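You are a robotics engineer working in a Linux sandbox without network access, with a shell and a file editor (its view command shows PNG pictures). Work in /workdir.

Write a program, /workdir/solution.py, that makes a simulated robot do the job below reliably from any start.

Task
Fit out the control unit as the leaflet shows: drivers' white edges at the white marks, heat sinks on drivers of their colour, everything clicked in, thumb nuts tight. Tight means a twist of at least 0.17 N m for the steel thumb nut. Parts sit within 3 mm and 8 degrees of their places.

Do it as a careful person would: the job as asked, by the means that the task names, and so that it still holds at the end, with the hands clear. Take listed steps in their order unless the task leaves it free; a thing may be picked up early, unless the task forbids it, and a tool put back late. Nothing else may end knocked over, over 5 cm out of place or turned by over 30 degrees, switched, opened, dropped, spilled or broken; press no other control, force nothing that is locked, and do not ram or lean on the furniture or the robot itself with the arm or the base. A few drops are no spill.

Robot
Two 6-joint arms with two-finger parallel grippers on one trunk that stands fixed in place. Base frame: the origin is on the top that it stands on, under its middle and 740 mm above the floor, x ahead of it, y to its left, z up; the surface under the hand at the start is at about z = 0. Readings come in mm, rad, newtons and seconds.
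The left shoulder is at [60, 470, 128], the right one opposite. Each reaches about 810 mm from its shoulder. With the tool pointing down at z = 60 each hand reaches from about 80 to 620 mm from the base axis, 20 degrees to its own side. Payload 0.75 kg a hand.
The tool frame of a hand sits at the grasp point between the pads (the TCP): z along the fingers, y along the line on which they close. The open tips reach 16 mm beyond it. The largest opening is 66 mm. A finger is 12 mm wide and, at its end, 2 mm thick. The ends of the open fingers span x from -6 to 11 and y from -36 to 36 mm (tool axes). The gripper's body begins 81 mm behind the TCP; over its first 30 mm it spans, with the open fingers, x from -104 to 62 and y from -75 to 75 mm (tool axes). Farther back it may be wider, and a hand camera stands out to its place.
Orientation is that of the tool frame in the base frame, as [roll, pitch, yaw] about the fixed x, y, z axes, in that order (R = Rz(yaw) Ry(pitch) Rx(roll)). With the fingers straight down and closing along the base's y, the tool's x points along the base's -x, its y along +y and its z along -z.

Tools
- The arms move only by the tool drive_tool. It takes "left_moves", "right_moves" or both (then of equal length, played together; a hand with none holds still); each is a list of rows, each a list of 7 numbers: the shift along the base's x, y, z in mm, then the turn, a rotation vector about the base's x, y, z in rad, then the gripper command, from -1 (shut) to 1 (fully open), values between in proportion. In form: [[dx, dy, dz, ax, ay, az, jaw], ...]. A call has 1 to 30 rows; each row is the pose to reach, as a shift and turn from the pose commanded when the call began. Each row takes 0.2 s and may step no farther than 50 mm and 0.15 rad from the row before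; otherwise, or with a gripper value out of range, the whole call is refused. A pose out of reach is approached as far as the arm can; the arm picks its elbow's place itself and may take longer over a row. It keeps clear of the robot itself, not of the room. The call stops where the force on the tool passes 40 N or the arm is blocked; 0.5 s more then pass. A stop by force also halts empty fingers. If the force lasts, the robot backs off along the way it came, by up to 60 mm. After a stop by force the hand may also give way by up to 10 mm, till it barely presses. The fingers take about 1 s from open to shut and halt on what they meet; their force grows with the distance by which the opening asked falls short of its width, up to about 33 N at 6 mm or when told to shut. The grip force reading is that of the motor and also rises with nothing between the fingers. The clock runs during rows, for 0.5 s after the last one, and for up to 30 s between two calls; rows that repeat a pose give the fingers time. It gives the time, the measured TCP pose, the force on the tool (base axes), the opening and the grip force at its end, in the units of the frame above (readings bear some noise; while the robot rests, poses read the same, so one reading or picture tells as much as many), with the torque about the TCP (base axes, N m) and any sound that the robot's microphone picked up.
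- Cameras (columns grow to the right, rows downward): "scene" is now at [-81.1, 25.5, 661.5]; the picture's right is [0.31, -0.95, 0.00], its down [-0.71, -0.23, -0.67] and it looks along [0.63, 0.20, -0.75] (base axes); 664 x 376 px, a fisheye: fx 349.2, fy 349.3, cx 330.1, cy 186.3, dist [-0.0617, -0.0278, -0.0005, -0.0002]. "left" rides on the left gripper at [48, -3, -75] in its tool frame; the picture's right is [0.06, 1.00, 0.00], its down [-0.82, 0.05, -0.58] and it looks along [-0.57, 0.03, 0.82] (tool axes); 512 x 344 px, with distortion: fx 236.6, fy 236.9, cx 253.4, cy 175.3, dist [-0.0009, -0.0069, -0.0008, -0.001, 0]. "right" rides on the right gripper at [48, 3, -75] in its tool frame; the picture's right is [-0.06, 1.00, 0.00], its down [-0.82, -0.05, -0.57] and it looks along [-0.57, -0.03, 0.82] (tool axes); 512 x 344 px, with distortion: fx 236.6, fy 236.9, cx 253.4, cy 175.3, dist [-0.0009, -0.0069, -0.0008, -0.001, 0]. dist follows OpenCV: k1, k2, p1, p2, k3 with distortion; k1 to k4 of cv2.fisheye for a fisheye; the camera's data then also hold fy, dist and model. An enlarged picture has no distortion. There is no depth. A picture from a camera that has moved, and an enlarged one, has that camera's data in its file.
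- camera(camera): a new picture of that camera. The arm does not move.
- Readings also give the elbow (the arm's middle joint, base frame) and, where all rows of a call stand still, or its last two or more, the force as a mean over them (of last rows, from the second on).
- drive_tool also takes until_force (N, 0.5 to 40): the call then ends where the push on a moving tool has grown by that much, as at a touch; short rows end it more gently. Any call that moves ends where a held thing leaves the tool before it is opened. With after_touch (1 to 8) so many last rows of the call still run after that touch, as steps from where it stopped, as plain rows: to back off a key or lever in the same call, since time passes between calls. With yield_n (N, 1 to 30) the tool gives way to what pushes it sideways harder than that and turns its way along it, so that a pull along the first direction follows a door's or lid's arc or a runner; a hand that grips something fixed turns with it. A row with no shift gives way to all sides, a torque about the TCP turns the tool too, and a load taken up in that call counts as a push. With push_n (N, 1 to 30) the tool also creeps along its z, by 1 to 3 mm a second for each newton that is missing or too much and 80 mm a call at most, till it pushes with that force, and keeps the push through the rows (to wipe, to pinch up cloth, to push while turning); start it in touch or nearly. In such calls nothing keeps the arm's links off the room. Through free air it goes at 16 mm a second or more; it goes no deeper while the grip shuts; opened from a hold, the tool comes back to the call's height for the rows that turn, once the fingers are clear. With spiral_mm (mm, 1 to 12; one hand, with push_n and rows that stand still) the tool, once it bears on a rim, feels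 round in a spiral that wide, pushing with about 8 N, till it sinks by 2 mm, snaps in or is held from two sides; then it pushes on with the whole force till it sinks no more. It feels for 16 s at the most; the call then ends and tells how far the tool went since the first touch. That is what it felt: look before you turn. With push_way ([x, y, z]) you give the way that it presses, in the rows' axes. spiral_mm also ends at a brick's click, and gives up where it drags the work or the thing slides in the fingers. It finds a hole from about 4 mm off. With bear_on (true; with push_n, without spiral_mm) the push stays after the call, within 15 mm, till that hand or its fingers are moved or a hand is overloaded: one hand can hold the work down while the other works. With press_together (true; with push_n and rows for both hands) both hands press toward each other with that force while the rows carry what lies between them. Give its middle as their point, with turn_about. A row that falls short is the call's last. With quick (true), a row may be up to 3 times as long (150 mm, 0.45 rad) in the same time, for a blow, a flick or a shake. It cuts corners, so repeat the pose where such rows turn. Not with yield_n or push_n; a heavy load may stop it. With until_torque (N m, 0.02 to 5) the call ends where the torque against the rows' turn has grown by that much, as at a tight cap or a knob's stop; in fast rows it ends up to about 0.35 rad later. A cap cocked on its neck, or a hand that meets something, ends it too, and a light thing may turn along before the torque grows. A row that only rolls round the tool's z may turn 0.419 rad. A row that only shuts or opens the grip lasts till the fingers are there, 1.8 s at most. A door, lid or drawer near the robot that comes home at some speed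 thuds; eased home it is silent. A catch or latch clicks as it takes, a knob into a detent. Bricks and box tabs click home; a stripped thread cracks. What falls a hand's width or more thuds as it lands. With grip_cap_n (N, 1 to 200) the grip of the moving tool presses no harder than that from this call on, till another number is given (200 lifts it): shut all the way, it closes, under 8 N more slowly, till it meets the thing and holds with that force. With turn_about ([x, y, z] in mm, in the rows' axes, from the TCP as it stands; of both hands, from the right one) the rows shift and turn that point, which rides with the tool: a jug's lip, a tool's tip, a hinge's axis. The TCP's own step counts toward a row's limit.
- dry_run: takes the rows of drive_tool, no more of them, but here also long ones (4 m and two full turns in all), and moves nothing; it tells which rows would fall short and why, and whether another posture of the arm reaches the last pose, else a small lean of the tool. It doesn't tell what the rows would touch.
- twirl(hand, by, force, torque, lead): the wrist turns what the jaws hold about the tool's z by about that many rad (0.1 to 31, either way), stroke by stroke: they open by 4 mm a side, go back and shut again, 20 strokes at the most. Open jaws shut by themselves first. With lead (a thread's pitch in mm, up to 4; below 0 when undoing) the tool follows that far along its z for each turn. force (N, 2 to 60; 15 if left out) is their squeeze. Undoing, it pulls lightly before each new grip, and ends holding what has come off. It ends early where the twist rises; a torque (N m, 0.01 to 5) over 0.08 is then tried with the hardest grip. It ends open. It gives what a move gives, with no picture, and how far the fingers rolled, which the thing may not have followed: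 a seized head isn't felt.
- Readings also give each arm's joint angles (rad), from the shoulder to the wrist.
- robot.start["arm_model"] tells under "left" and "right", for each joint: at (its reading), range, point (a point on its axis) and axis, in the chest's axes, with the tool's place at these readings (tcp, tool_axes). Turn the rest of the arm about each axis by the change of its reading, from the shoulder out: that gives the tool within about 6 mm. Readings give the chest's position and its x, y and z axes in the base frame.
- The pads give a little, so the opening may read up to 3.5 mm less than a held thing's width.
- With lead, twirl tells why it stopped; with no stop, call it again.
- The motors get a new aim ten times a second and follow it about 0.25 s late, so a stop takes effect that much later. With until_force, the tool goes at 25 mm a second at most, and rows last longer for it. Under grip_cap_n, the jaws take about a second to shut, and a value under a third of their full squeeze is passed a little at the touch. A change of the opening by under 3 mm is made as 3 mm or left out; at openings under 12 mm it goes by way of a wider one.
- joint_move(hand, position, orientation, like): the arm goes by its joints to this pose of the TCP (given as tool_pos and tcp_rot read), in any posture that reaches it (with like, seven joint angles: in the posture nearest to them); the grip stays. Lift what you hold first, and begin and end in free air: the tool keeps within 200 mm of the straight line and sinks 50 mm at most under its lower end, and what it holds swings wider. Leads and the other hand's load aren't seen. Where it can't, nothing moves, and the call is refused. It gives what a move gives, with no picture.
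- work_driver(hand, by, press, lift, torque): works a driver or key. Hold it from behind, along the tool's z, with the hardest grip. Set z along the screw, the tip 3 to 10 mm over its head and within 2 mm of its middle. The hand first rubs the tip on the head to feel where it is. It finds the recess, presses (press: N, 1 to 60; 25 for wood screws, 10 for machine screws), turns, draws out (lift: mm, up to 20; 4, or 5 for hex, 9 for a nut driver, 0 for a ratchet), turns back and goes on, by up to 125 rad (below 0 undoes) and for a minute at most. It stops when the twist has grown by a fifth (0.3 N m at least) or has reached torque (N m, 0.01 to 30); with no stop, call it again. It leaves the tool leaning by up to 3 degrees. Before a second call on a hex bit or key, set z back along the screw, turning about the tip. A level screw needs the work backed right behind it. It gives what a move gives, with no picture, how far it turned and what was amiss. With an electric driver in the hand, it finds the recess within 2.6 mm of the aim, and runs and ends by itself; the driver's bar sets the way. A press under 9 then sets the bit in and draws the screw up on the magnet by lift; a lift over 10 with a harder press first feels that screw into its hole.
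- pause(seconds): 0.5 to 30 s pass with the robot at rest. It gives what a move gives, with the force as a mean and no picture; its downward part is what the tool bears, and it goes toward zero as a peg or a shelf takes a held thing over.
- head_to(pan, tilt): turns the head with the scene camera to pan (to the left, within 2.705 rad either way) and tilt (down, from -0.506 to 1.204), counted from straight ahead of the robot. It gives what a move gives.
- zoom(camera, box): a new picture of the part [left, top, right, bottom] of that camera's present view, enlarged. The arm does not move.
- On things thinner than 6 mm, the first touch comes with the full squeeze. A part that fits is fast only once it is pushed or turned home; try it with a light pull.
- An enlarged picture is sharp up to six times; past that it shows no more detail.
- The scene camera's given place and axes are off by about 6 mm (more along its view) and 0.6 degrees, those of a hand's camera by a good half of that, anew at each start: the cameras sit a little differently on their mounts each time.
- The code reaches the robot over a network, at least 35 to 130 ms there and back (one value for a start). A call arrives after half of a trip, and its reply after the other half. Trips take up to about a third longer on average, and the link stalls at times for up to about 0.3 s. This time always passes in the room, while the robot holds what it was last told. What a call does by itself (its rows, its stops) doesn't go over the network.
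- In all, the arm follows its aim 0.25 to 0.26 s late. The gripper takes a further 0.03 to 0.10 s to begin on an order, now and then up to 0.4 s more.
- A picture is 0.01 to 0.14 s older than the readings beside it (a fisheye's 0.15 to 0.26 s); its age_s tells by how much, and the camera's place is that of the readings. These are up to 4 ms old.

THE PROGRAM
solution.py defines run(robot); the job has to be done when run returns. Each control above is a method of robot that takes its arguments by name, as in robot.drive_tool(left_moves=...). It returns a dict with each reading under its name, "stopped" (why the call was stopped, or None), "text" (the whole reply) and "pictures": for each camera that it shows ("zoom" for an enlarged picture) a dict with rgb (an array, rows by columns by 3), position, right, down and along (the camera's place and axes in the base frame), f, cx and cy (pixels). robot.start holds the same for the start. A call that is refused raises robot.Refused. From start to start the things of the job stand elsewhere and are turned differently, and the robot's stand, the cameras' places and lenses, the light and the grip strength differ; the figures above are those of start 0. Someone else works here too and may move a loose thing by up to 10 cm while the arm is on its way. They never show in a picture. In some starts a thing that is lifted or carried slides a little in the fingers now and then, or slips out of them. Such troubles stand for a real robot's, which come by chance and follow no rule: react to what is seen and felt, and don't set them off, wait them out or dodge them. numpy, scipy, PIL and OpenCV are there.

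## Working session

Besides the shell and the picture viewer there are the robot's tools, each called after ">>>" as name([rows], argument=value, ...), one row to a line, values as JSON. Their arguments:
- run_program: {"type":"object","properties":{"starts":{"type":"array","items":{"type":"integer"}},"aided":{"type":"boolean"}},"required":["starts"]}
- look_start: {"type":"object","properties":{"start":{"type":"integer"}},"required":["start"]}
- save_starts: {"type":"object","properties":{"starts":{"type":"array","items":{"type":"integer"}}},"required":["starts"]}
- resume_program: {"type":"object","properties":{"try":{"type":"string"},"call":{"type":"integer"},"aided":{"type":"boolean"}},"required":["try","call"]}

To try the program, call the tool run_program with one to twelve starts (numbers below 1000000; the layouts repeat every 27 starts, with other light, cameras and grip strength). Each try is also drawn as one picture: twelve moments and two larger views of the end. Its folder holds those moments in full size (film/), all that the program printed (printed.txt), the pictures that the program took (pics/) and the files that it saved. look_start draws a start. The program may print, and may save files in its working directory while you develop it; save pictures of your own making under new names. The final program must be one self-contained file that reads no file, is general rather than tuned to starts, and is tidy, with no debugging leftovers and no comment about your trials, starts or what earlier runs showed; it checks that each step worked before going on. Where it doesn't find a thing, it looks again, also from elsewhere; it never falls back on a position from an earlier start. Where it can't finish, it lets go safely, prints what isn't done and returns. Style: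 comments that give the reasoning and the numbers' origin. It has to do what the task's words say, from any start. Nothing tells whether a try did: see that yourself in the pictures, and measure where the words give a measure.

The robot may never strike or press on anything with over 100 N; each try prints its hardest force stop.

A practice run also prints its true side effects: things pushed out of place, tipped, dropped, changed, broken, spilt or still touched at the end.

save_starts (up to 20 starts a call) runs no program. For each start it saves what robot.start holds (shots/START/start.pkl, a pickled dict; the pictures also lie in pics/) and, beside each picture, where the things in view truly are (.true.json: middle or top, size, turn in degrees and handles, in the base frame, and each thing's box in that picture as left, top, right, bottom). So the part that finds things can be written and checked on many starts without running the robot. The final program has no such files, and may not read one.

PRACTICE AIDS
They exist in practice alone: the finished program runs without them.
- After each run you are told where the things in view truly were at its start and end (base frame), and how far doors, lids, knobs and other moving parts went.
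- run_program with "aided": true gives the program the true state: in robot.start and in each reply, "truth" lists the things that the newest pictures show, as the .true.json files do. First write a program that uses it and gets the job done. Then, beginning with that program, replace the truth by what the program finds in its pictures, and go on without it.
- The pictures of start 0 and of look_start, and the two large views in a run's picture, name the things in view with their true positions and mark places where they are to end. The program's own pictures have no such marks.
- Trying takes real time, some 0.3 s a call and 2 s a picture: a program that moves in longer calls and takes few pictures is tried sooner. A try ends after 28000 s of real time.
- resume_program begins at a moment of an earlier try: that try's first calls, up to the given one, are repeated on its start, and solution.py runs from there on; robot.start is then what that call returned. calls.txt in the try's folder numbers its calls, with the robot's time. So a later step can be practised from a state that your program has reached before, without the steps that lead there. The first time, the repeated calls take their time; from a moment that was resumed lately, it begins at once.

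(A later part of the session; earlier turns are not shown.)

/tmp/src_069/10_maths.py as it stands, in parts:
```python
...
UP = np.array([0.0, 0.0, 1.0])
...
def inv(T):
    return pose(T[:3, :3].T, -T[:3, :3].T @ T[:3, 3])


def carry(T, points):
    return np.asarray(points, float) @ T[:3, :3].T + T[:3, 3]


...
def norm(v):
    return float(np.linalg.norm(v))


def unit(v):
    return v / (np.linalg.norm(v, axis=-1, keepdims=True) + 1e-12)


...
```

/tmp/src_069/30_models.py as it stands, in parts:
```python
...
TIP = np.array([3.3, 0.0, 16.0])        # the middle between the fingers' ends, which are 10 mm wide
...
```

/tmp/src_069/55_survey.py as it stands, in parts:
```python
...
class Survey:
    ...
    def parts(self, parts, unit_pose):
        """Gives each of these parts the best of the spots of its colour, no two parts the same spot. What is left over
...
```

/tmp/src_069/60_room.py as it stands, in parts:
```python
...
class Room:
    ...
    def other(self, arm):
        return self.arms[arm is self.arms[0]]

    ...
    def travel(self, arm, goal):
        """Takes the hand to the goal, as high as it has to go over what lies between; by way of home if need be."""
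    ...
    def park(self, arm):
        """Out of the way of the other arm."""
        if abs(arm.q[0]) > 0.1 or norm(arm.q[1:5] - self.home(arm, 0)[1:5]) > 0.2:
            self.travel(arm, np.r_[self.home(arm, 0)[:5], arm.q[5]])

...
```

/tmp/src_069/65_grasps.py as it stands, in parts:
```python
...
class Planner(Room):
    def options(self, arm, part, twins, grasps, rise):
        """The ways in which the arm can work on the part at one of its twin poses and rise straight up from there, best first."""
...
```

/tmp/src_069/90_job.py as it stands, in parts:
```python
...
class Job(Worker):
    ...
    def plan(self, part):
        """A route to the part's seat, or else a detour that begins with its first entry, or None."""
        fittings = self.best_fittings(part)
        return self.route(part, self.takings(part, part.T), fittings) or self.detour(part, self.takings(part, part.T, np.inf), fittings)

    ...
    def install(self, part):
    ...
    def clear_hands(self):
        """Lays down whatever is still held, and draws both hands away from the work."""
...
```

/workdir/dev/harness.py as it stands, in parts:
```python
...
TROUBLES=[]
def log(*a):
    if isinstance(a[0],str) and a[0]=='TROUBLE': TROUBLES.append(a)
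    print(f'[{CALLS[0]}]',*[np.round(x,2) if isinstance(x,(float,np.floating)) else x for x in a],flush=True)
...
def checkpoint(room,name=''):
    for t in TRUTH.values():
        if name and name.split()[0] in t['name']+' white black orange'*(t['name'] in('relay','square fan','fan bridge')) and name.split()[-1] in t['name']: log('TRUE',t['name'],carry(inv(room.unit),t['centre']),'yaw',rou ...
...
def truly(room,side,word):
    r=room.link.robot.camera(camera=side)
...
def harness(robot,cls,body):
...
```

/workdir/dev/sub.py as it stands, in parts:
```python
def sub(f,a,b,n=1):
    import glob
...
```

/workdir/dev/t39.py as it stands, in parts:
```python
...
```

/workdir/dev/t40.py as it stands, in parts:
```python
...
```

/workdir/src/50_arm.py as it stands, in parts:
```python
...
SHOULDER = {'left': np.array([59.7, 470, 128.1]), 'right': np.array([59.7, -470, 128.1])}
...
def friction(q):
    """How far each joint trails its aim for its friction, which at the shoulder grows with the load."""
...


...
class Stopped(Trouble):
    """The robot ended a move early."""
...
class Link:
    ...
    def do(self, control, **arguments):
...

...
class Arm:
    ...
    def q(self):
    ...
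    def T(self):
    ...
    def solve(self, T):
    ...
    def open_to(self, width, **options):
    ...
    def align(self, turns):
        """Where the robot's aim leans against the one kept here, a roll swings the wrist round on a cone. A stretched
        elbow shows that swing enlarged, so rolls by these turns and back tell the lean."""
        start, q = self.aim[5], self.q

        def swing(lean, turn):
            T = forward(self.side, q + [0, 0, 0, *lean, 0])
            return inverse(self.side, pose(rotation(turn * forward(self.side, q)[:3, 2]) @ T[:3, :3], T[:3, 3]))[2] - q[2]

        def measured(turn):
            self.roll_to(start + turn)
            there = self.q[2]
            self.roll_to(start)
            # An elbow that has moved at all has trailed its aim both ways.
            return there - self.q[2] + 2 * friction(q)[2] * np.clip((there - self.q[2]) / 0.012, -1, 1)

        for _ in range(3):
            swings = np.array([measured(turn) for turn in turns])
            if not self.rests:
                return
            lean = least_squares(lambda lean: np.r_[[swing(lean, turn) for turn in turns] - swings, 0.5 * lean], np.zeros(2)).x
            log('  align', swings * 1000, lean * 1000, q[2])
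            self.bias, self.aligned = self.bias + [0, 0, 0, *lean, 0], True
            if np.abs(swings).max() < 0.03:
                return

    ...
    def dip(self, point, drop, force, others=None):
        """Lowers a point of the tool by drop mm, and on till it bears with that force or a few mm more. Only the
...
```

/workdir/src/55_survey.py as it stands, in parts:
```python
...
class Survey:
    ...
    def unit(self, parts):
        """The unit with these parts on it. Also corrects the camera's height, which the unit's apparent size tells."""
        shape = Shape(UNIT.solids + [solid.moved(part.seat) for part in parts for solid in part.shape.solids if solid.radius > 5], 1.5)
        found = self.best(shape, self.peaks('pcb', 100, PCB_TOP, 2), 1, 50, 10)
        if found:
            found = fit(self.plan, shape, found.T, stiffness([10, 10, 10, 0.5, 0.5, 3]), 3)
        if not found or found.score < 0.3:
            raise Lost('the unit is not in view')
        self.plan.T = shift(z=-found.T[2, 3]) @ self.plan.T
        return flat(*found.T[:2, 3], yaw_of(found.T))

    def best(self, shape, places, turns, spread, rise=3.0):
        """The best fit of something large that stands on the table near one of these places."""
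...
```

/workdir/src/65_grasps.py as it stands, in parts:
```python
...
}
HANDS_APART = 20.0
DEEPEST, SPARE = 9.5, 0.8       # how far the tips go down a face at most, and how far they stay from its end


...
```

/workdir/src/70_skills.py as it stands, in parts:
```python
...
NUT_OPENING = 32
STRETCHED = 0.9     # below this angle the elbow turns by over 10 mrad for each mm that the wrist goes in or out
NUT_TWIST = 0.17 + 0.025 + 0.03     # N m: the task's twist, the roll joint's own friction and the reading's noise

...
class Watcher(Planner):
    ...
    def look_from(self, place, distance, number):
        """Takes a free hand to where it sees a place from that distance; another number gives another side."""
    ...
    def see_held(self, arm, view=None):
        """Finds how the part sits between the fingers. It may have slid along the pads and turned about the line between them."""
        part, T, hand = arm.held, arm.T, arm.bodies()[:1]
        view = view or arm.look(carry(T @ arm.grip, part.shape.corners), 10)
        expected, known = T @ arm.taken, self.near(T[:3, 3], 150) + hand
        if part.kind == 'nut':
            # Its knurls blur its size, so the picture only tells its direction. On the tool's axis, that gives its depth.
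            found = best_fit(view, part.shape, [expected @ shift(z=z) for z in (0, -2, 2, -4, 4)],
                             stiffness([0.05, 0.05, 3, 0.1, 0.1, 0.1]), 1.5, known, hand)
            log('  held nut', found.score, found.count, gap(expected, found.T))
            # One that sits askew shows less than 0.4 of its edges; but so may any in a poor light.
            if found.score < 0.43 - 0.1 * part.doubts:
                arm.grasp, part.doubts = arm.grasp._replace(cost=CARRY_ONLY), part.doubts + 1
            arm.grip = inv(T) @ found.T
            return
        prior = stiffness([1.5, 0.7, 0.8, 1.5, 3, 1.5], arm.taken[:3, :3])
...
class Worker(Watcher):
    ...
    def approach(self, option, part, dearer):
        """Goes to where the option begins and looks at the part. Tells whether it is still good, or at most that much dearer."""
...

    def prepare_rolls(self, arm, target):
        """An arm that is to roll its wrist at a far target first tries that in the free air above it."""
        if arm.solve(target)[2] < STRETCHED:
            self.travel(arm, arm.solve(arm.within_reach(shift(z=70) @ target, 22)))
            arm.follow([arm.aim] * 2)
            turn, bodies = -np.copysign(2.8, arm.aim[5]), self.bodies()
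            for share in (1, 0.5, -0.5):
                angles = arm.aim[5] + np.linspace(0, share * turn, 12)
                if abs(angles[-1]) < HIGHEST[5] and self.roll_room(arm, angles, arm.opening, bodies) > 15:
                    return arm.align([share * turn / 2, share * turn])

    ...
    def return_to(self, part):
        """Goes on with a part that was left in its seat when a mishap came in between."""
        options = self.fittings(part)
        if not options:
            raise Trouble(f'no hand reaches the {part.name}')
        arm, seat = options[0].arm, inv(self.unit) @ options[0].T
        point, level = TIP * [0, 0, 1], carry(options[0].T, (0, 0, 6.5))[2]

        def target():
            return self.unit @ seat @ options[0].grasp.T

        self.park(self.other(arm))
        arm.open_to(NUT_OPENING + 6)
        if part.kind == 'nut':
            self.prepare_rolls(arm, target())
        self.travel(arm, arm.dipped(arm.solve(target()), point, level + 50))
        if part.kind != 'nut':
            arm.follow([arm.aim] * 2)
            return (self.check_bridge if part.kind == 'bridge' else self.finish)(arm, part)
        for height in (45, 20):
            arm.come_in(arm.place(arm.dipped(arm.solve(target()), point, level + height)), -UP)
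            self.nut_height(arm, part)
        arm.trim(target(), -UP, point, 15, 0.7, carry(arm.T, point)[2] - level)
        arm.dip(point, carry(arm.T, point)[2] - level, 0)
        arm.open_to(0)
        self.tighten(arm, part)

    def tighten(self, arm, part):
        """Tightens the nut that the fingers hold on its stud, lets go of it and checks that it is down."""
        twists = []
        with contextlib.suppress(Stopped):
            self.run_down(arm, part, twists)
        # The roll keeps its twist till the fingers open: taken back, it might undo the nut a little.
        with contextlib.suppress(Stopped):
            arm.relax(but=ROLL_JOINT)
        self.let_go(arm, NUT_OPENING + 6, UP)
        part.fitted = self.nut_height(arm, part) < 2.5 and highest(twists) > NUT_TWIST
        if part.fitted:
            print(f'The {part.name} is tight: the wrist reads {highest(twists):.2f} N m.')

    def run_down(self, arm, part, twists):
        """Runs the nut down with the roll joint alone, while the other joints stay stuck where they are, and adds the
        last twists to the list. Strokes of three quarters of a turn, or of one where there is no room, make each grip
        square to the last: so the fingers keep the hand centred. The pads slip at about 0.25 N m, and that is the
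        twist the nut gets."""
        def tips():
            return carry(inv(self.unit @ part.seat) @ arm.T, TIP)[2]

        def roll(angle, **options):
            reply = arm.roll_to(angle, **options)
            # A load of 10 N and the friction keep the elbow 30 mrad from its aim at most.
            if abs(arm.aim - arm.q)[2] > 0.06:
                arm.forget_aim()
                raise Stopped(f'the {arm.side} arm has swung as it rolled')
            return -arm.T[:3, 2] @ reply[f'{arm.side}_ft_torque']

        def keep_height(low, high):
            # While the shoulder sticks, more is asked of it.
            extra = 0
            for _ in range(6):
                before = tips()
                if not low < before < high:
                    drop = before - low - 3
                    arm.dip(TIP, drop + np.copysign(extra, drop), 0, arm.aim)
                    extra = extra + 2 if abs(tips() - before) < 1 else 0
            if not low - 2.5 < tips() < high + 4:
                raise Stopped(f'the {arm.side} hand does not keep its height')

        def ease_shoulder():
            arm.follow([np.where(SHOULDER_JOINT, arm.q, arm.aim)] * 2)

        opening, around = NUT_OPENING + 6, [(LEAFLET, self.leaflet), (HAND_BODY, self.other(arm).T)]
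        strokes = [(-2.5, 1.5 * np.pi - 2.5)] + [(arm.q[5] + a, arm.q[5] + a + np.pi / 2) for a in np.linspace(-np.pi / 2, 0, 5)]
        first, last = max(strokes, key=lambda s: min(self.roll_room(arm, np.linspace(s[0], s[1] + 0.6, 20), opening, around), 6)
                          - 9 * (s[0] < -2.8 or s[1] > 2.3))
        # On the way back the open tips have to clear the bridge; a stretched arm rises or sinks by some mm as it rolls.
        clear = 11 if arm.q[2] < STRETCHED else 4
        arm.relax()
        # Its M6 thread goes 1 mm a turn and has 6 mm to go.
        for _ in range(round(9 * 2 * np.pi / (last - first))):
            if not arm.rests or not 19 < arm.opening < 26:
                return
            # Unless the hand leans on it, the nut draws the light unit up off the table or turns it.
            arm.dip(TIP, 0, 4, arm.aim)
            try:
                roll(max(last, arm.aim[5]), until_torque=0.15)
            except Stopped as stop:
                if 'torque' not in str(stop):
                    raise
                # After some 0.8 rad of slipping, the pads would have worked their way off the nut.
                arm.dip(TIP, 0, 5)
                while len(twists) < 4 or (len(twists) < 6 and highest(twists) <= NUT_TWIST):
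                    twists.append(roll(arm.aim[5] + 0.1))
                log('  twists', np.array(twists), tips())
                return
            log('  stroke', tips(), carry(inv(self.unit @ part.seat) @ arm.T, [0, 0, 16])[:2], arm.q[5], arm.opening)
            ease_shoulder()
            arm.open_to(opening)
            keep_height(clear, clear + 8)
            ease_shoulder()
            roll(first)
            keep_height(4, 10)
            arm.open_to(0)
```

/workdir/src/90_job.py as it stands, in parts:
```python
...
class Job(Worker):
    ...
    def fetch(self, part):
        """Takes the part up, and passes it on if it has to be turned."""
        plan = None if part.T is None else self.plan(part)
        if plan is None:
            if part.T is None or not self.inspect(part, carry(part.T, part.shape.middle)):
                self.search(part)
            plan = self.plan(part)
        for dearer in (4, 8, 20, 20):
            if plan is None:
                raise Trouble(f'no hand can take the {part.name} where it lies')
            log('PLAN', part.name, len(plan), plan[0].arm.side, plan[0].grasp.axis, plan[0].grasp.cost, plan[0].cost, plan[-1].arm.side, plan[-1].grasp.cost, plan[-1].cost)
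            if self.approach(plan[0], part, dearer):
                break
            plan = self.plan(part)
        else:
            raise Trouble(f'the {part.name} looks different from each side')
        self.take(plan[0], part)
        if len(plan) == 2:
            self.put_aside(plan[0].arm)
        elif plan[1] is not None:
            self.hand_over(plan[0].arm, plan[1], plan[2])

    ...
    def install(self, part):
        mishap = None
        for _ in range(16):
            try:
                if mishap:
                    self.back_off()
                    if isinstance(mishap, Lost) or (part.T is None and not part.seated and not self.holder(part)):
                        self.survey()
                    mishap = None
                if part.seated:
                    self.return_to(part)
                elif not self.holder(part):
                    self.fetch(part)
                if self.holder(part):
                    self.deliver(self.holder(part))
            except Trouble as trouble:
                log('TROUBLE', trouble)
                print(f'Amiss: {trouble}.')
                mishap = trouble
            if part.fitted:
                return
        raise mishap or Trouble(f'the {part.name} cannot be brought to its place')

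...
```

```bash
cd /workdir; for s in 11 54 60 46; do echo == $s; sed -n '/FAR/,$p' runs/070_start$s/printed.txt | grep -vE "rested|trim|settle|travel|survey|Amiss|  unit |miss " | cut -c1-140 | head -52; done
```

```text
== 11
[109] FAR 568.74
[109] PLAN steel nut 2 right 0 0.0 0.23 right 0.0 3.26
[115]   see steel nut 2 0.77 0.57 [ 527.18 -199.82   11.14] moved [-2.09  0.21  3.52] tilt 0.01
[118]   see steel nut 1 0.61 0.57 [ 527.3  -199.75   10.05] moved [ 0.12  0.07 -1.09] tilt 0.05
[122]   at part [ 0.65 -0.32 -0.16  0.76  0.36 -0.  ] [0.4, 0.7, 2.6]
[123]   shut 22.8 26.4 [ 0.78 -0.25  0.55  0.72  0.32 -0.  ]
[128]   held nut 0.64 244 [-0.02 -0.01 -0.11  0.   -0.   -0.  ]
[128] ASIDE steel nut [145.   0.   0.]
[135]   held nut 0.65 239 [-0.03 -0.   -2.49  0.   -0.   -0.  ]
[139] PLAN steel nut 3 left 1 0.0 3.21 left 0.0 0.14
[146]   see steel nut 2 0.78 0.51 [143.14  -0.24  10.08] moved [-1.88  0.71  3.56] tilt 0.02
[149]   see steel nut 1 0.65 0.51 [142.45  -0.5   10.04] moved [-0.69 -0.27 -0.04] tilt 0.09
[151]   at part [-0.71  0.25  0.51 -0.11 -0.07 -0.08] [0.4, -1.8, 2.5]
[152]   shut 23.0 26.4 [ 0.42 -0.04  0.89  0.07  0.47  0.1 ]
[157]   held nut 0.62 244 [-0.01  0.11 -3.4  -0.    0.    0.  ]
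[163]   align [ 3.68 38.94] [-6.33 10.17] 0.75
[167]   align [ -2.67 -51.91] [  8.87 -12.71] 0.75
[171]   align [-15.48  31.81] [-14.2    9.75] 0.75
[174] STOPPED drive_tool stopped in row 4 (left hand): the held thing left the tool; the commanded pose is now the measured one
[174] TROUBLE the steel nut has slipped out of the left hand
[194] PLAN steel nut 2 right 1 21.92 23.63 right 21.92 22.98
[199]   see steel nut 2 0.31 0.39 [ 677.63 -507.58    8.97] moved [ 2.23 17.75  2.51] tilt 0.02
[199]   see steel nut 90 0.32 0.5 [ 679.8  -507.45    9.09] moved [ 4.4  17.88  2.64] tilt 33.27
[199]   see steel nut 1 0.3 0.35 [ 675.73 -508.27    4.2 ] moved [ 0.33 17.06 -2.25] tilt 9.21
[199] TROUBLE the steel nut is not where it was
[222]   see steel nut 2 0.44 0.48 [365.18  -8.67  49.29] moved [-3.28 -2.17 -0.91] tilt 6.26
[222]   see steel nut 90 0.5 0.58 [365.75  -9.17  43.07] moved [-2.71 -2.67 -7.13] tilt 17.8
[222]   see steel nut 1 0.46 0.51 [366.48  -5.08  44.49] moved [-1.97  1.43 -5.71] tilt 13.2
[222] TROUBLE no hand can take the steel nut where it lies
[229]   see steel nut 2 0.47 0.47 [365.92  -9.54  50.01] moved [ 0.17 -0.37 -0.19] tilt 10.63
[229]   see steel nut 90 0.51 0.58 [365.93  -8.87  43.09] moved [ 0.18  0.3  -7.11] tilt 18.18
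[229]   see steel nut 1 0.52 0.58 [365.93  -8.86  43.08] moved [ 0.18  0.31 -7.12] tilt 18.04
[229] TROUBLE no hand can take the steel nut where it lies
[236]   see steel nut 2 0.47 0.52 [365.7   -6.39  44.62] moved [-0.24  2.48 -5.58] tilt 5.65
[236]   see steel nut 90 0.49 0.57 [366.1   -8.58  42.13] moved [ 0.17  0.29 -8.07] tilt 18.59
[236]   see steel nut 1 0.0 0.58 [367.11  -6.75  38.18] moved [  1.18   2.11 -12.02] tilt 16.72
[236] TROUBLE no hand can take the steel nut where it lies
[243]   see steel nut 2 0.46 0.47 [365.58  -9.72  51.55] moved [-0.11 -3.33  1.35] tilt 10.38
[243]   see steel nut 90 0.47 0.55 [365.9   -8.78  43.24] moved [ 0.21 -2.39 -6.96] tilt 18.71
[243]   see steel nut 1 0.47 0.51 [366.42  -5.5   43.71] moved [ 0.73  0.88 -6.49] tilt 9.64
[243] PLAN steel nut 2 right 0 73.84 79.5 right 73.84 78.03
[248]   see steel nut 2 0.35 0.43 [363.36  -7.84  49.6 ] moved [-2.22  1.88 -1.96] tilt 9.72
[248]   see steel nut 90 0.47 0.4 [364.3   -9.63  51.97] moved [-1.29  0.08  0.42] tilt 19.28
[248]   see steel nut 1 0.44 0.38 [367.66 -10.31  56.38] moved [ 2.08 -0.59  4.83] tilt 13.7
[248] PLAN steel nut 2 right 0 30.56 33.33 right 30.56 36.62
[252]   see steel nut 2 0.35 0.44 [361.38  -7.48  46.61] moved [-2.92  2.16 -5.36] tilt 8.05
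[252]   see steel nut 90 0.44 0.5 [360.6   -4.35  48.72] moved [-3.7   5.29 -3.25] tilt 30.11
[252]   see steel nut 1 0.46 0.41 [366.11 -10.87  54.48] moved [ 1.81 -1.23  2.51] tilt 22.37
[252] PLAN steel nut 2 right 0 80.56 81.67 right 80.56 85.45
[258]   see steel nut 2 0.45 0.41 [365.35 -10.63  51.23] moved [ 4.75 -6.28  2.5 ] tilt 3.25
[258]   see steel nut 90 0.45 0.41 [365.38 -10.65  51.22] moved [ 4.78 -6.3   2.5 ] tilt 2.98
[258]   see steel nut 1 0.39 0.05 [365.46  -5.1   46.9 ] moved [ 4.86 -0.75 -1.82] tilt 26.44
== 54
[110] FAR 556.19
[110] PLAN steel nut 2 right 1 21.92 22.85 right 21.92 22.88
[117]   see steel nut 2 0.71 0.55 [478.72 -13.7    9.21] moved [ 0.61 -1.92  1.06] tilt 0.06
[121]   see steel nut 1 0.68 0.5 [479.49 -12.21   7.46] moved [ 0.77  1.49 -1.74] tilt 0.1
[127]   at part [ 0.5  -0.    1.54  0.39  0.18  0.7 ] [3.6, 2.0, 3.5]
[128]   shut 23.0 33.1 [-0.38  4.29  1.72  0.27  0.24  0.49]
[130]   held nut 0.69 245 [ 0.03  0.01  0.5  -0.    0.    0.  ]
[130] ASIDE steel nut [145.     0.     1.79]
[134]   held nut 0.69 244 [ 0.04  0.01  0.46 -0.    0.    0.  ]
[138] PLAN steel nut 3 left 1 0.0 0.02 left 0.0 0.9
[145]   see steel nut 2 0.89 0.69 [143.91   0.02   5.74] moved [ 0.18  0.35 -0.78] tilt 0.01
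[149]   see steel nut 1 0.77 0.62 [144.    -0.15   5.38] moved [ 0.1  -0.17 -0.36] tilt 0.03
[151]   at part [ 0.01 -0.64  0.74  0.59 -0.11  0.21] [0.4, -2.7, 3.3]
[152]   shut 22.8 33.3 [ 0.2  -0.63  0.83  0.58 -0.16  0.15]
[157]   held nut 0.66 250 [-0.01 -0.09  1.96  0.   -0.    0.  ]
[163]   align [-3.83 -2.82] [-1.37 -0.48] 0.76
[168]   held nut 0.65 244 [ 0.01 -0.09  1.86  0.    0.   -0.  ]
[173]   held nut 0.68 246 [-0.   -0.08  2.04  0.    0.    0.  ]
[179]   height [-0.17  3.39  9.73  1.38  0.22  0.02] [3.3, -2.2, 8.6]
[180]   height [-0.29  3.45  9.84  1.48  0.15  0.01] [-9.8, 8.6, 3.1]
[187]   height [ 1.9  -0.38  6.48  0.46 -0.37  0.15] [-11.6, 9.9, 2.5]
[187]   height [ 1.9  -0.38  6.48  0.46 -0.37  0.15] [-11.6, 9.9, 2.5]
[190]   stroke 6.28 [-0.22 -2.85] 2.21 22.8
[199]   stroke 7.67 [ 2.53 -3.66] 2.2 22.8
[208]   stroke 2.49 [ 2.55 -3.59] 2.2 22.8
[218]   stroke 6.52 [ 3.43 -3.88] 2.2 22.8
[227]   stroke 6.22 [ 2.82 -3.79] 2.2 22.8
[236]   stroke 6.54 [ 1.51 -4.31] 2.21 22.8
[245]   stroke 3.79 [ 1.57 -4.43] 2.2 22.8
[254]   stroke 5.5 [ 3.34 -3.72] 2.2 22.8
[267] STOPPED drive_tool stopped in row 13 (left hand): the torque grew by the amount asked; the commanded pose is now the measured one
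[274]   twists [0.06 0.18 0.14 0.12 0.26 0.18] 5.93
[278]   nut height 0.62 [ 0.14 -0.14  0.54 -0.    0.    0.  ]
[285]   align [-11.2  46.5] [-16.78  14.42] 0.79
[289]   align [ -7.09 -36.62] [ 4.24 -9.46] 0.79
[293]   align [21.07 25.7 ] [5.61 5.77] 0.79
[296]   nut height 0.6 [0.07 0.14 0.33 0.   0.   0.  ]
[298]   nut height 0.68 [0.09 0.12 0.49 0.   0.   0.  ]
[303] STOPPED drive_tool stopped in row 2 (left hand): the torque grew by the amount asked; the commanded pose is now the measured one
[308]   twists [0.2  0.26 0.26 0.32] 2.54
[312]   nut height 0.65 [ 0.05  0.16  0.37 -0.    0.   -0.  ]
The steel nut is tight: the wrist reads 0.29 N m.
[313] CHECKPOINT steel nut



                                                                                                                                            
REPORT True []
[317] END real 479.98 cpu 31.83 sim 590.8
== 60
[118] FAR 421.53
[118] PLAN steel nut 3 right 1 0.0 0.25 right 0.0 3.24
[125]   see steel nut 2 0.78 0.6 [ 287.69 -148.24   10.27] moved [ 0.3  -2.15  1.55] tilt 0.02
[128]   see steel nut 1 0.66 0.57 [ 288.08 -148.5     9.78] moved [ 0.38 -0.26 -0.49] tilt 0.05
[130]   at part [-0.25  0.73  0.19  0.23  0.19 -0.02] [0.6, 0.8, 3.0]
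[131]   shut 22.8 30.8 [ 0.07  0.75  0.68  0.19  0.3  -0.02]
[136]   held nut 0.63 242 [ 0.04  0.   -1.39 -0.    0.   -0.  ]
[142]   align [-11.63 -23.45] [ 0.98 -5.36] 0.77
[145]   held nut 0.66 238 [ 0.03  0.01 -1.13 -0.    0.   -0.  ]
[150]   height [ 0.18  4.29  9.89  1.44 -0.04 -0.08] [-3.0, -11.8, 1.3]
[151]   height [ 0.18  4.29  9.79  1.44 -0.04 -0.08] [1.4, 4.8, 12.4]
[156]   height [ 0.61 -0.03  8.92  0.33  0.06 -0.11] [0.1, 2.3, 3.6]
[157]   height [ 0.84 -0.17  6.73  0.18 -0.02 -0.12] [-3.8, -13.6, 0.4]
[160]   stroke 10.78 [-0.83 -1.42] 2.21 22.8
[172]   stroke 9.02 [-2.75 -4.42] 2.2 22.8
[185]   stroke 7.63 [-2.16 -1.05] 2.2 22.8
[193]   stroke 8.53 [-2.53 -2.32] 2.2 22.8
[206]   stroke 8.03 [-2.41 -1.41] 2.2 22.8
[217]   stroke 7.24 [-2.48 -1.86] 2.2 22.8
[228]   stroke 7.31 [-2.62 -1.64] 2.2 22.8
[242]   stroke 11.31 [-2.33 -1.23] 2.2 22.8
[255]   stroke 7.23 [-2.69 -2.32] 2.2 22.8
[268] STOPPED drive_tool stopped in row 3 (right hand): the torque grew by the amount asked; the commanded pose is now the measured one
[272] STOPPED drive_tool stopped in row 1 (right hand): the held thing left the tool; the commanded pose is now the measured one
[276]   nut height 0.74 [-0.07 -0.02 -0.14  0.    0.   -0.  ]
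[283]   nut height 0.58 [ 0.07  0.1   0.31 -0.   -0.   -0.  ]
[285]   nut height 0.7 [-0.09 -0.05  0.13  0.   -0.    0.  ]
[290] STOPPED drive_tool stopped in row 2 (left hand): the torque grew by the amount asked; the commanded pose is now the measured one
[295]   twists [0.23 0.28 0.28 0.28] 5.11
[299]   nut height 0.72 [ 0.09  0.05  0.25 -0.    0.    0.  ]
The steel nut is tight: the wrist reads 0.28 N m.
[300] CHECKPOINT steel nut



                                                                                                                                            
REPORT True []
[305] END real 453.97 cpu 26.61 sim 531.7
== 46
[139] FAR 580.63
[139] PLAN steel nut 3 right 1 0.0 0.16 right 0.0 4.3
[143]   see steel nut 2 0.79 0.52 [ 396.02 -428.06    9.86] moved [-1.81  0.41  2.48] tilt 0.02
[146]   see steel nut 1 0.64 0.6 [ 396.27 -428.01    9.52] moved [ 0.25  0.05 -0.34] tilt 0.05
[148]   at part [-0.16  0.07  1.26  0.03  0.07 -0.21] [1.9, 1.0, 3.9]
[149]   shut 23.0 23.1 [-0.23 -0.05  1.66  0.03  0.01 -0.21]
[154]   held nut 0.66 235 [ 0.01 -0.02 -2.4   0.    0.   -0.  ]
[160]   align [-6.11  4.74] [4.06 1.76] 0.78
[166]   held nut 0.64 233 [ 0.   -0.02 -2.24  0.    0.   -0.  ]
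[172]   held nut 0.64 235 [ 0.01 -0.02 -2.24  0.    0.    0.  ]
[178]   height [-0.12  3.67  9.75  1.15  0.07 -0.17] [-5.5, -7.4, 5.8]
[179]   height [-0.97  4.4   9.14  1.32  0.3  -0.17] [6.3, 7.5, 16.4]
[184]   height [-0.46  0.82  5.57 -0.02 -0.05 -0.17] [-2.5, -3.1, 5.4]
[184]   height [-0.46  0.82  5.57 -0.02 -0.05 -0.17] [-2.5, -3.1, 5.4]
[187]   stroke 9.83 [ 0.39 -0.14] 2.51 23.2
[201]   stroke 1.66 [1.95 0.94] 2.2 22.8
[212] STOPPED drive_tool stopped in row 8 (right hand): the torque grew by the amount asked; the commanded pose is now the measured one
[217]   twists [0.1  0.31 0.58 0.49] 0.58
[221]   nut height 0.71 [-0.01  0.04  5.18 -0.   -0.   -0.  ]
[229]   align [-10.25 -40.7 ] [-3.15 -9.75] 0.79
[233]   align [27.98 13.48] [-11.48   1.47] 0.79
[236]   nut height 0.7 [-0.31  0.64  6.68 -0.   -0.    0.  ]
[238]   nut height 0.7 [-0.25  0.06  5.62 -0.    0.    0.  ]
[245]   stroke 9.29 [ 0.02 -0.21] 2.5 23.2
[254]   stroke 9.01 [0.26 0.51] 2.2 23.0
[262]   stroke 5.7 [ 0.09 -0.17] 2.2 23.0
[271]   stroke 6.1 [-0.17 -0.92] 2.2 23.0
[279]   stroke 4.21 [ 0.08 -0.91] 2.2 23.2
[294]   nut height 0.68 [ 0.24 -0.38  3.01  0.    0.   -0.  ]
[303]   align [-39.91 -15.27] [15.73 -0.76] 0.75
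[307]   align [44.9  20.36] [-18.12   1.85] 0.75
[311]   align [-43.85 -24.06] [15.81 -2.64] 0.75
[314]   nut height 0.68 [-0.21  0.02  3.63 -0.   -0.    0.  ]
[316]   nut height 0.68 [-0.17  0.02  2.76 -0.   -0.    0.  ]
[321]   stroke 2.14 [-0.35 -1.53] 2.5 23.0
[332] STOPPED drive_tool stopped in row 7 (right hand): the torque grew by the amount asked; the commanded pose is now the measured one
[337]   twists [0.06 0.19 0.6  0.88] 0.78
[341]   nut height 0.71 [-0.03  0.06  1.9  -0.    0.   -0.  ]
The steel nut is tight: the wrist reads 0.74 N m.
[342] TRUE steel thumb nut [102.79  30.51  92.74] yaw 156 tilt 0
[342] CHECKPOINT steel nut



                                                                                                                                            
REPORT True []
[347] END real 517.96 cpu 31.9 sim 626.3
```

```bash
cd /workdir; python3 dev/t39.py 070_start46 279 293; echo; python3 dev/t39.py 070_start46 316 337; python3 dev/t40.py | tail -4
```

```text
279 r q [ 910.  895.  555.   -5. 1579. 2198.] aim-q [ 0.  1. 10.  2. -7. 15.] tip [95.2, -0.9, 4.2] F [3. 2. 1.]
280 r q [ 909.  895.  555.   -3. 1579. 2206.] aim-q [ 1. -0. 10.  0. -7.  6.] tip [95.1, -0.9, 4.2] F [-0. -2. -1.]
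281 r q [ 909.  893.  552.   -2. 1584. 2206.] aim-q [  1.   1.  13.  -1. -12.   6.] tip [94.7, -0.7, 6.0] F [ -7. -10.  -4.]
282 r q [ 909.  879.  559.   -2. 1575. 2206.] aim-q [  1. -23.   6.  -1.  -3.   6.] tip [95.8, -0.3, 12.1] F [13. 14.  3.]
283 r q [ 910.  873.  563.   -2. 1573. 2207.] aim-q [ 1.  6.  2. -1. -1.  6.] tip [95.6, -0.3, 14.6] F [1. 1. 1.]
284 r q [  915.   873.   604.    -9.  1541. -2491.] aim-q [ -5.   7. -39.   6.  31.  -9.] tip [94.5, 1.0, 2.5] F [ 0.  1. -2.]
285 r q [  913.   843.   612.    -7.  1534. -2498.] aim-q [ -3.  -1. -47.   4.  38.  -2.] tip [95.5, 0.9, 17.4] F [ 0.  1. -4.]
286 r q [  913.   846.   617.    -7.  1533. -2498.] aim-q [ -3.  38. -52.   4.  39.  -2.] tip [95.0, 0.5, 14.3] F [-0. -2. -0.]
287 r q [  913.   843.   615.    -7.  1533. -2498.] aim-q [ -2.  38. -50.   4.  39.  -2.] tip [95.4, 0.5, 16.3] F [ -8. -12.  -4.]
288 r q [  913.   841.   618.    -9.  1529. -2498.] aim-q [ -3.  41. -53.   6.  43.  -2.] tip [95.6, 0.5, 16.5] F [-7. -9. -2.]
289 r q [  913.   845.   611.    -9.  1535. -2498.] aim-q [ -3.  39. -46.   6.  37.  -2.] tip [95.6, 0.4, 16.6] F [-2. -4. -1.]
290 r q [  913.   847.   612.    -7.  1531. -2498.] aim-q [ -3.  45. -47.   4.  41.  -2.] tip [96.0, 0.9, 15.3] F [3. 5. 3.]
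291 r q [  913.   848.   631.   -10.  1511. -2498.] aim-q [ -0.  -1. -19.   3.  20.  -2.] tip [97.0, 0.7, 9.0] F [10. 14.  2.]
292 r q [  913.   851.   625.   -10.  1516. -2498.] aim-q [ -0.  -4. -13.   3.  15.  -2.] tip [96.8, 0.7, 9.1] F [11. 13.  1.]
293 r q [  913.   769.   621.   -10.  1585. -2500.] aim-q [ -0.  -5. -25.   3.  24.  -1.] tip [84.4, -4.1, 56.0] F [11. 15.  4.]

317 r q [ 909.  897.  553.   -0. 1587. 2498.] aim-q [  0.  28. -13.   1.   6.   1.] tip [94.1, -0.3, 3.2] F [-6. -8. -2.]
318 r q [ 908.  902.  548.   -2. 1590. 2497.] aim-q [ 2. 24. -8.  3.  2.  3.] tip [94.5, -1.4, 2.1] F [ -9. -12.   0.]
319 r q [ 908.  901.  549.   -2. 1590. 2498.] aim-q [ 0.  1. -1.  0.  0. -1.] tip [94.5, -1.5, 2.2] F [-5. -8. -4.]
320 r q [ 908.  906.  540.   -2. 1596. 2498.] aim-q [ 0. 27.  8.  0. -6. -1.] tip [94.6, -1.5, 2.0] F [ 5.  6. 15.]
321 r q [ 908.  906.  540.   -2. 1596. 2498.] aim-q [ 0. 27.  8.  0. -6. -1.] tip [94.6, -1.5, 2.0] F [ 5.  5. 14.]
322 r q [ 908.  908.  537.   -2. 1599. 2498.] aim-q [-0. -1. 11.  0. -9. -1.] tip [94.5, -1.4, 2.1] F [ -8. -10.  -9.]
323 r q [ 908.  905.  537.   -5. 1596. 2498.] aim-q [-0.  1. 11.  3. -6. -1.] tip [95.1, -1.7, 3.2] F [-6. -8. -4.]
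324 r q [ 908.  892.  535.   -3. 1599. 2498.] aim-q [ -0. -28.  13.   1.  -9.  -1.] tip [95.4, -1.2, 12.2] F [11. 15.  3.]
325 r q [ 908.  885.  545.   -2. 1592. 2498.] aim-q [ 0.  7.  3.  0. -2. -1.] tip [95.2, -1.2, 13.2] F [ 0. -0.  0.]
326 r q [  903.   885.   522.     3.  1607. -2497.] aim-q [  4.   6.  26.  -5. -17.  -3.] tip [96.1, -2.2, 19.6] F [-2. -4. -0.]
327 r q [  904.   921.   529.     3.  1603. -2501.] aim-q [  4.  10.  19.  -5. -13.   1.] tip [94.7, -2.7, -3.3] F [-11. -13.  -3.]
328 r q [  904.   908.   531.     2.  1605. -2501.] aim-q [  4. -29.  17.  -4. -15.   1.] tip [94.7, -3.1, 3.4] F [ 9. 12.  1.]
329 r q [  904.   905.   536.     2.  1601. -2501.] aim-q [  4. -26.  13.  -4. -11.   1.] tip [94.7, -3.0, 3.9] F [ 7.  7. -1.]
330 r q [  908.   906.   533.     5.  1600. -2502.] aim-q [ -0. -27.  15.  -7. -10.   2.] tip [94.1, 0.4, 4.3] F [ 9. 14.  0.]
331 r q [  907.   910.   526.     5.  1606. -2504.] aim-q [  1.  29.  22.  -7. -16.   4.] tip [94.2, -0.6, 4.1] F [-8. -8. 10.]
333 r q [  905.   908.   538.     3.  1590. -1273.] aim-q [-0. 27. 13.  0. -9.  9.] tip [96.0, -1.4, 1.3] F [ 1.  0. 15.]
334 r q [  905.   908.   540.     3.  1589. -1188.] aim-q [ 0. 28. 11. -0. -7. 24.] tip [95.9, -1.5, 1.2] F [ 0. -0. 16.]
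335 r q [  905.   907.   541.     3.  1589. -1093.] aim-q [-0. 29. 10.  0. -7. 29.] tip [95.9, -1.4, 1.2] F [ 1.  1. 16.]
336 r q [  905.   906.   543.     2.  1587. -1022.] aim-q [ 0. 29.  8.  1. -6. 58.] tip [95.9, -1.7, 1.0] F [-1. -1. 18.]
337 r q [ 904.  908.  539.   -0. 1591. -946.] aim-q [  0.  27.  12.   3. -10.  81.] tip [95.9, -2.3, 1.0] F [-5. -9. 13.]
069_start11 197: n8 el0.97 e[-8,12] | 353: n1 el0.56 e[4,186] | 406: n6 el0.66 e[-36,3] | 467: n1 el0.56 e[39,63] | 513: n1 el0.95 e[1,18]
069_start45 191: n8 el2.06 e[5,14] | 340: n8 el1.58 e[-0,10]
069_start56 225: n8 el1.87 e[-3,3] | 373: n8 el0.96 e[0,13]
069_start58 215: n8 el1.43 e[-1,8] | 346: n1 el0.94 e[0,17] | 375: n7 el0.96 e[-5,8]
```

```bash
cd /workdir; cp -r src /tmp/src_070; cat > /tmp/ed.py <<'EOF'
exec(open('dev/sub.py').read())
sub('50', """            # An elbow that has moved at all has trailed its aim both ways.
            return there - self.q[2] + 2 * friction(q)[2] * np.clip((there - self.q[2]) / 0.012, -1, 1)
""", """            return there - self.q[2]
""")
sub('50', """            lean = least_squares(lambda lean: np.r_[[swing(lean, turn) for turn in turns] - swings, 0.5 * lean], np.zeros(2)).x
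""", """            # The elbow moves in jumps, which carry it about a third farther than its aim.
            lean = least_squares(lambda lean: np.r_[[swing(lean, turn) for turn in turns] - swings / 1.35, 0.5 * lean], np.zeros(2)).x
""")
sub('50', "if np.abs(swings).max() < 0.03:", "if np.abs(swings).max() < 0.02:")
sub('70', """        if part.kind == 'nut':
            self.prepare_rolls(arm, target(part.rim))
""", "")
sub('70', """    def prepare_rolls(self, arm, target):
        \"\"\"An arm that is to roll its wrist at a far target first tries that in the free air above it.\"\"\"
        if arm.solve(target)[2] < STRETCHED:
            self.travel(""", """    def prepare_rolls(self, option):
        \"\"\"An arm that is to turn a nut on a far stud first tries its rolls in the free air above it.\"\"\"
        arm, target = option.arm, option.T @ option.grasp.T
        if arm.solve(target)[2] < STRETCHED and not arm.aligned:
            self.park(self.other(arm))
            self.travel(""")
sub('70', "            self.prepare_rolls(arm, target())\n", "            self.prepare_rolls(options[0])\n")
sub('70', "STRETCHED = 0.9     # below this angle the elbow turns by over 10 mrad for each mm that the wrist goes in or out\n",
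 """# How far above the bridge the fingertips take a nut, whose top is 13 mm above it. They slide down by some 5 mm as they turn it.
NUT_GRIP = 6, 11
""")
sub('65', "HANDS_APART = 20.0\n", "HANDS_APART = 20.0\nSTRETCHED = 0.9                 # below this angle the elbow turns by over 10 mrad for each mm that the wrist goes in or out\n")
sub('65', """            if found:
                break
        return sorted(found, key=lambda option: option.cost)
""", """            if found:
                break
        if part.kind == 'nut':
            # Rolls upset a stretched arm, so they are left to the other one if that is less so.
            elbows = [option.arm.solve(option.T @ option.grasp.T)[2] for option in found]
            found = [option for option, elbow in zip(found, elbows) if elbow > min(STRETCHED, max(elbows) - 0.15)]
        return sorted(found, key=lambda option: option.cost)
""")
sub('90', """            if self.approach(plan[0], part, dearer):
""", """            if part.kind == 'nut' and len(plan) == 3:
                self.prepare_rolls(plan[2])
            if self.approach(plan[0], part, dearer):
""")
sub('90', "for _ in range(16):", "for _ in range(24):")
sub('70', "carry(options[0].T, (0, 0, 6.5))[2]", "carry(options[0].T, UP * np.mean(NUT_GRIP))[2]")
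sub('70', """        arm.dip(point, carry(arm.T, point)[2] - level, 0)
        arm.open_to(0)
        self.tighten(arm, part)
""", """        arm.dip(point, carry(arm.T, point)[2] - level, 0)
        self.keep_height(arm, part, *NUT_GRIP)
        arm.open_to(0)
        self.tighten(arm, part)

    def tips(self, arm, part):
        \"\"\"How far the fingertips are above the part's seat.\"\"\"
        return carry(inv(self.unit @ part.seat) @ arm.T, TIP)[2]

    def keep_height(self, arm, part, low, high):
        \"\"\"Brings the fingertips between these heights. While the shoulder sticks, more is asked of it.\"\"\"
        extra = 0
        for _ in range(7):
            before = self.tips(arm, part)
            if low < before < high:
                return
            drop = before - (low + high) / 2
            arm.dip(TIP, drop + np.copysign(extra, drop), 0, arm.aim)
            extra = extra + 2 if (before - self.tips(arm, part)) / drop < 0.3 else 0
        if not low - 2 < self.tips(arm, part) < high + 2:
            raise Stopped(f'the {arm.side} hand does not keep its height')
""")
s=open('src/70_skills.py').read()
i=s.index("        def tips():\n"); j=s.index("        def roll(angle")
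s=s[:i]+s[j:]
i=s.index("        def keep_height(low, high):\n"); j=s.index("        def ease_shoulder")
s=s[:i]+s[j:]
open('src/70_skills.py','w').write(s)
sub('70', """            return -arm.T[:3, 2] @ reply[f'{arm.side}_ft_torque']
""", """            # Tips that touch the bridge feel its drag rather than the nut's.
            return -arm.T[:3, 2] @ reply[f'{arm.side}_ft_torque'] * (self.tips(arm, part) > 2)
""")
sub('70', "        clear = 11 if arm.q[2] < STRETCHED else 4\n", "        clear = (11, 20) if arm.q[2] < STRETCHED else NUT_GRIP\n")
sub('70', "            keep_height(clear, clear + 8)\n", "            self.keep_height(arm, part, *clear)\n")
sub('70', "            keep_height(4, 10)\n", "            self.keep_height(arm, part, *NUT_GRIP)\n")
sub('70', "np.array(twists), tips())", "np.array(twists), self.tips(arm, part))")
sub('70', "log('  stroke', tips(),", "log('  stroke', self.tips(arm, part),")
sub('70', """        with contextlib.suppress(Stopped):
            self.run_down(arm, part, twists)
""", """        try:
            self.run_down(arm, part, twists)
        except Stopped as stop:
            print(f'Amiss: {stop}.')
""")
EOF
python3 /tmp/ed.py; cat > dev/x_last.py <<'EOF'
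def body(room):
    room.install(room.parts[14]); room.link.do('pause',seconds=.5); checkpoint(room,'orange bridge')
    far=lambda p: min(norm((room.unit@p.seat)[:3,3]-s) for s in SHOULDER.values())
    for p in sorted(room.parts[15:17],key=far)[::-1]:
        log('FAR',far(p)); room.install(p); room.link.do('pause',seconds=.5); checkpoint(room,p.name)
    room.clear_hands()
    for a in room.arms[:1]:
        arm=room.look_from(room.unit[:3,3]+[0,0,60],260,0); truly(room,arm.side,'nut')
    print('\n'*3+' '*1500); print('REPORT',[p.fitted for p in room.parts[15:17]],TROUBLES)
LIMIT[0]=600
def run(robot): harness(robot,Job,body)
EOF
./build.sh dev/x_last.py; sed -n '/def tighten/,$p' src/70_skills.py
```

```text
2633 solution.py
    def tighten(self, arm, part):
        """Tightens the nut that the fingers hold on its stud, lets go of it and checks that it is down."""
        twists = []
        try:
            self.run_down(arm, part, twists)
        except Stopped as stop:
            print(f'Amiss: {stop}.')
        # The roll keeps its twist till the fingers open: taken back, it might undo the nut a little.
        with contextlib.suppress(Stopped):
            arm.relax(but=ROLL_JOINT)
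        self.let_go(arm, NUT_OPENING + 6, UP)
        part.fitted = self.nut_height(arm, part) < 2.5 and highest(twists) > NUT_TWIST
        if part.fitted:
            print(f'The {part.name} is tight: the wrist reads {highest(twists):.2f} N m.')

    def run_down(self, arm, part, twists):
        """Runs the nut down with the roll joint alone, while the other joints stay stuck where they are, and adds the
        last twists to the list. Strokes of three quarters of a turn, or of one where there is no room, make each grip
        square to the last: so the fingers keep the hand centred. The pads slip at about 0.25 N m, and that is the
        twist the nut gets."""
        def roll(angle, **options):
            reply = arm.roll_to(angle, **options)
            # A load of 10 N and the friction keep the elbow 30 mrad from its aim at most.
            if abs(arm.aim - arm.q)[2] > 0.06:
                arm.forget_aim()
                raise Stopped(f'the {arm.side} arm has swung as it rolled')
            # Tips that touch the bridge feel its drag rather than the nut's.
            return -arm.T[:3, 2] @ reply[f'{arm.side}_ft_torque'] * (self.tips(arm, part) > 2)

        def ease_shoulder():
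            arm.follow([np.where(SHOULDER_JOINT, arm.q, arm.aim)] * 2)

        opening, around = NUT_OPENING + 6, [(LEAFLET, self.leaflet), (HAND_BODY, self.other(arm).T)]
        strokes = [(-2.5, 1.5 * np.pi - 2.5)] + [(arm.q[5] + a, arm.q[5] + a + np.pi / 2) for a in np.linspace(-np.pi / 2, 0, 5)]
        first, last = max(strokes, key=lambda s: min(self.roll_room(arm, np.linspace(s[0], s[1] + 0.6, 20), opening, around), 6)
                          - 9 * (s[0] < -2.8 or s[1] > 2.3))
        # On the way back the open tips have to clear the bridge; a stretched arm rises or sinks by some mm as it rolls.
        clear = (11, 20) if arm.q[2] < STRETCHED else NUT_GRIP
        arm.relax()
        # Its M6 thread goes 1 mm a turn and has 6 mm to go.
        for _ in range(round(9 * 2 * np.pi / (last - first))):
            if not arm.rests or not 19 < arm.opening < 26:
                return
            # Unless the hand leans on it, the nut draws the light unit up off the table or turns it.
            arm.dip(TIP, 0, 4, arm.aim)
            try:
                roll(max(last, arm.aim[5]), until_torque=0.15)
            except Stopped as stop:
                if 'torque' not in str(stop):
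                    raise
                # After some 0.8 rad of slipping, the pads would have worked their way off the nut.
                arm.dip(TIP, 0, 5)
                while len(twists) < 4 or (len(twists) < 6 and highest(twists) <= NUT_TWIST):
                    twists.append(roll(arm.aim[5] + 0.1))
                log('  twists', np.array(twists), self.tips(arm, part))
                return
            log('  stroke', self.tips(arm, part), carry(inv(self.unit @ part.seat) @ arm.T, [0, 0, 16])[:2], arm.q[5], arm.opening)
            ease_shoulder()
            arm.open_to(opening)
            self.keep_height(arm, part, *clear)
            ease_shoulder()
            roll(first)
            self.keep_height(arm, part, *NUT_GRIP)
            arm.open_to(0)
```

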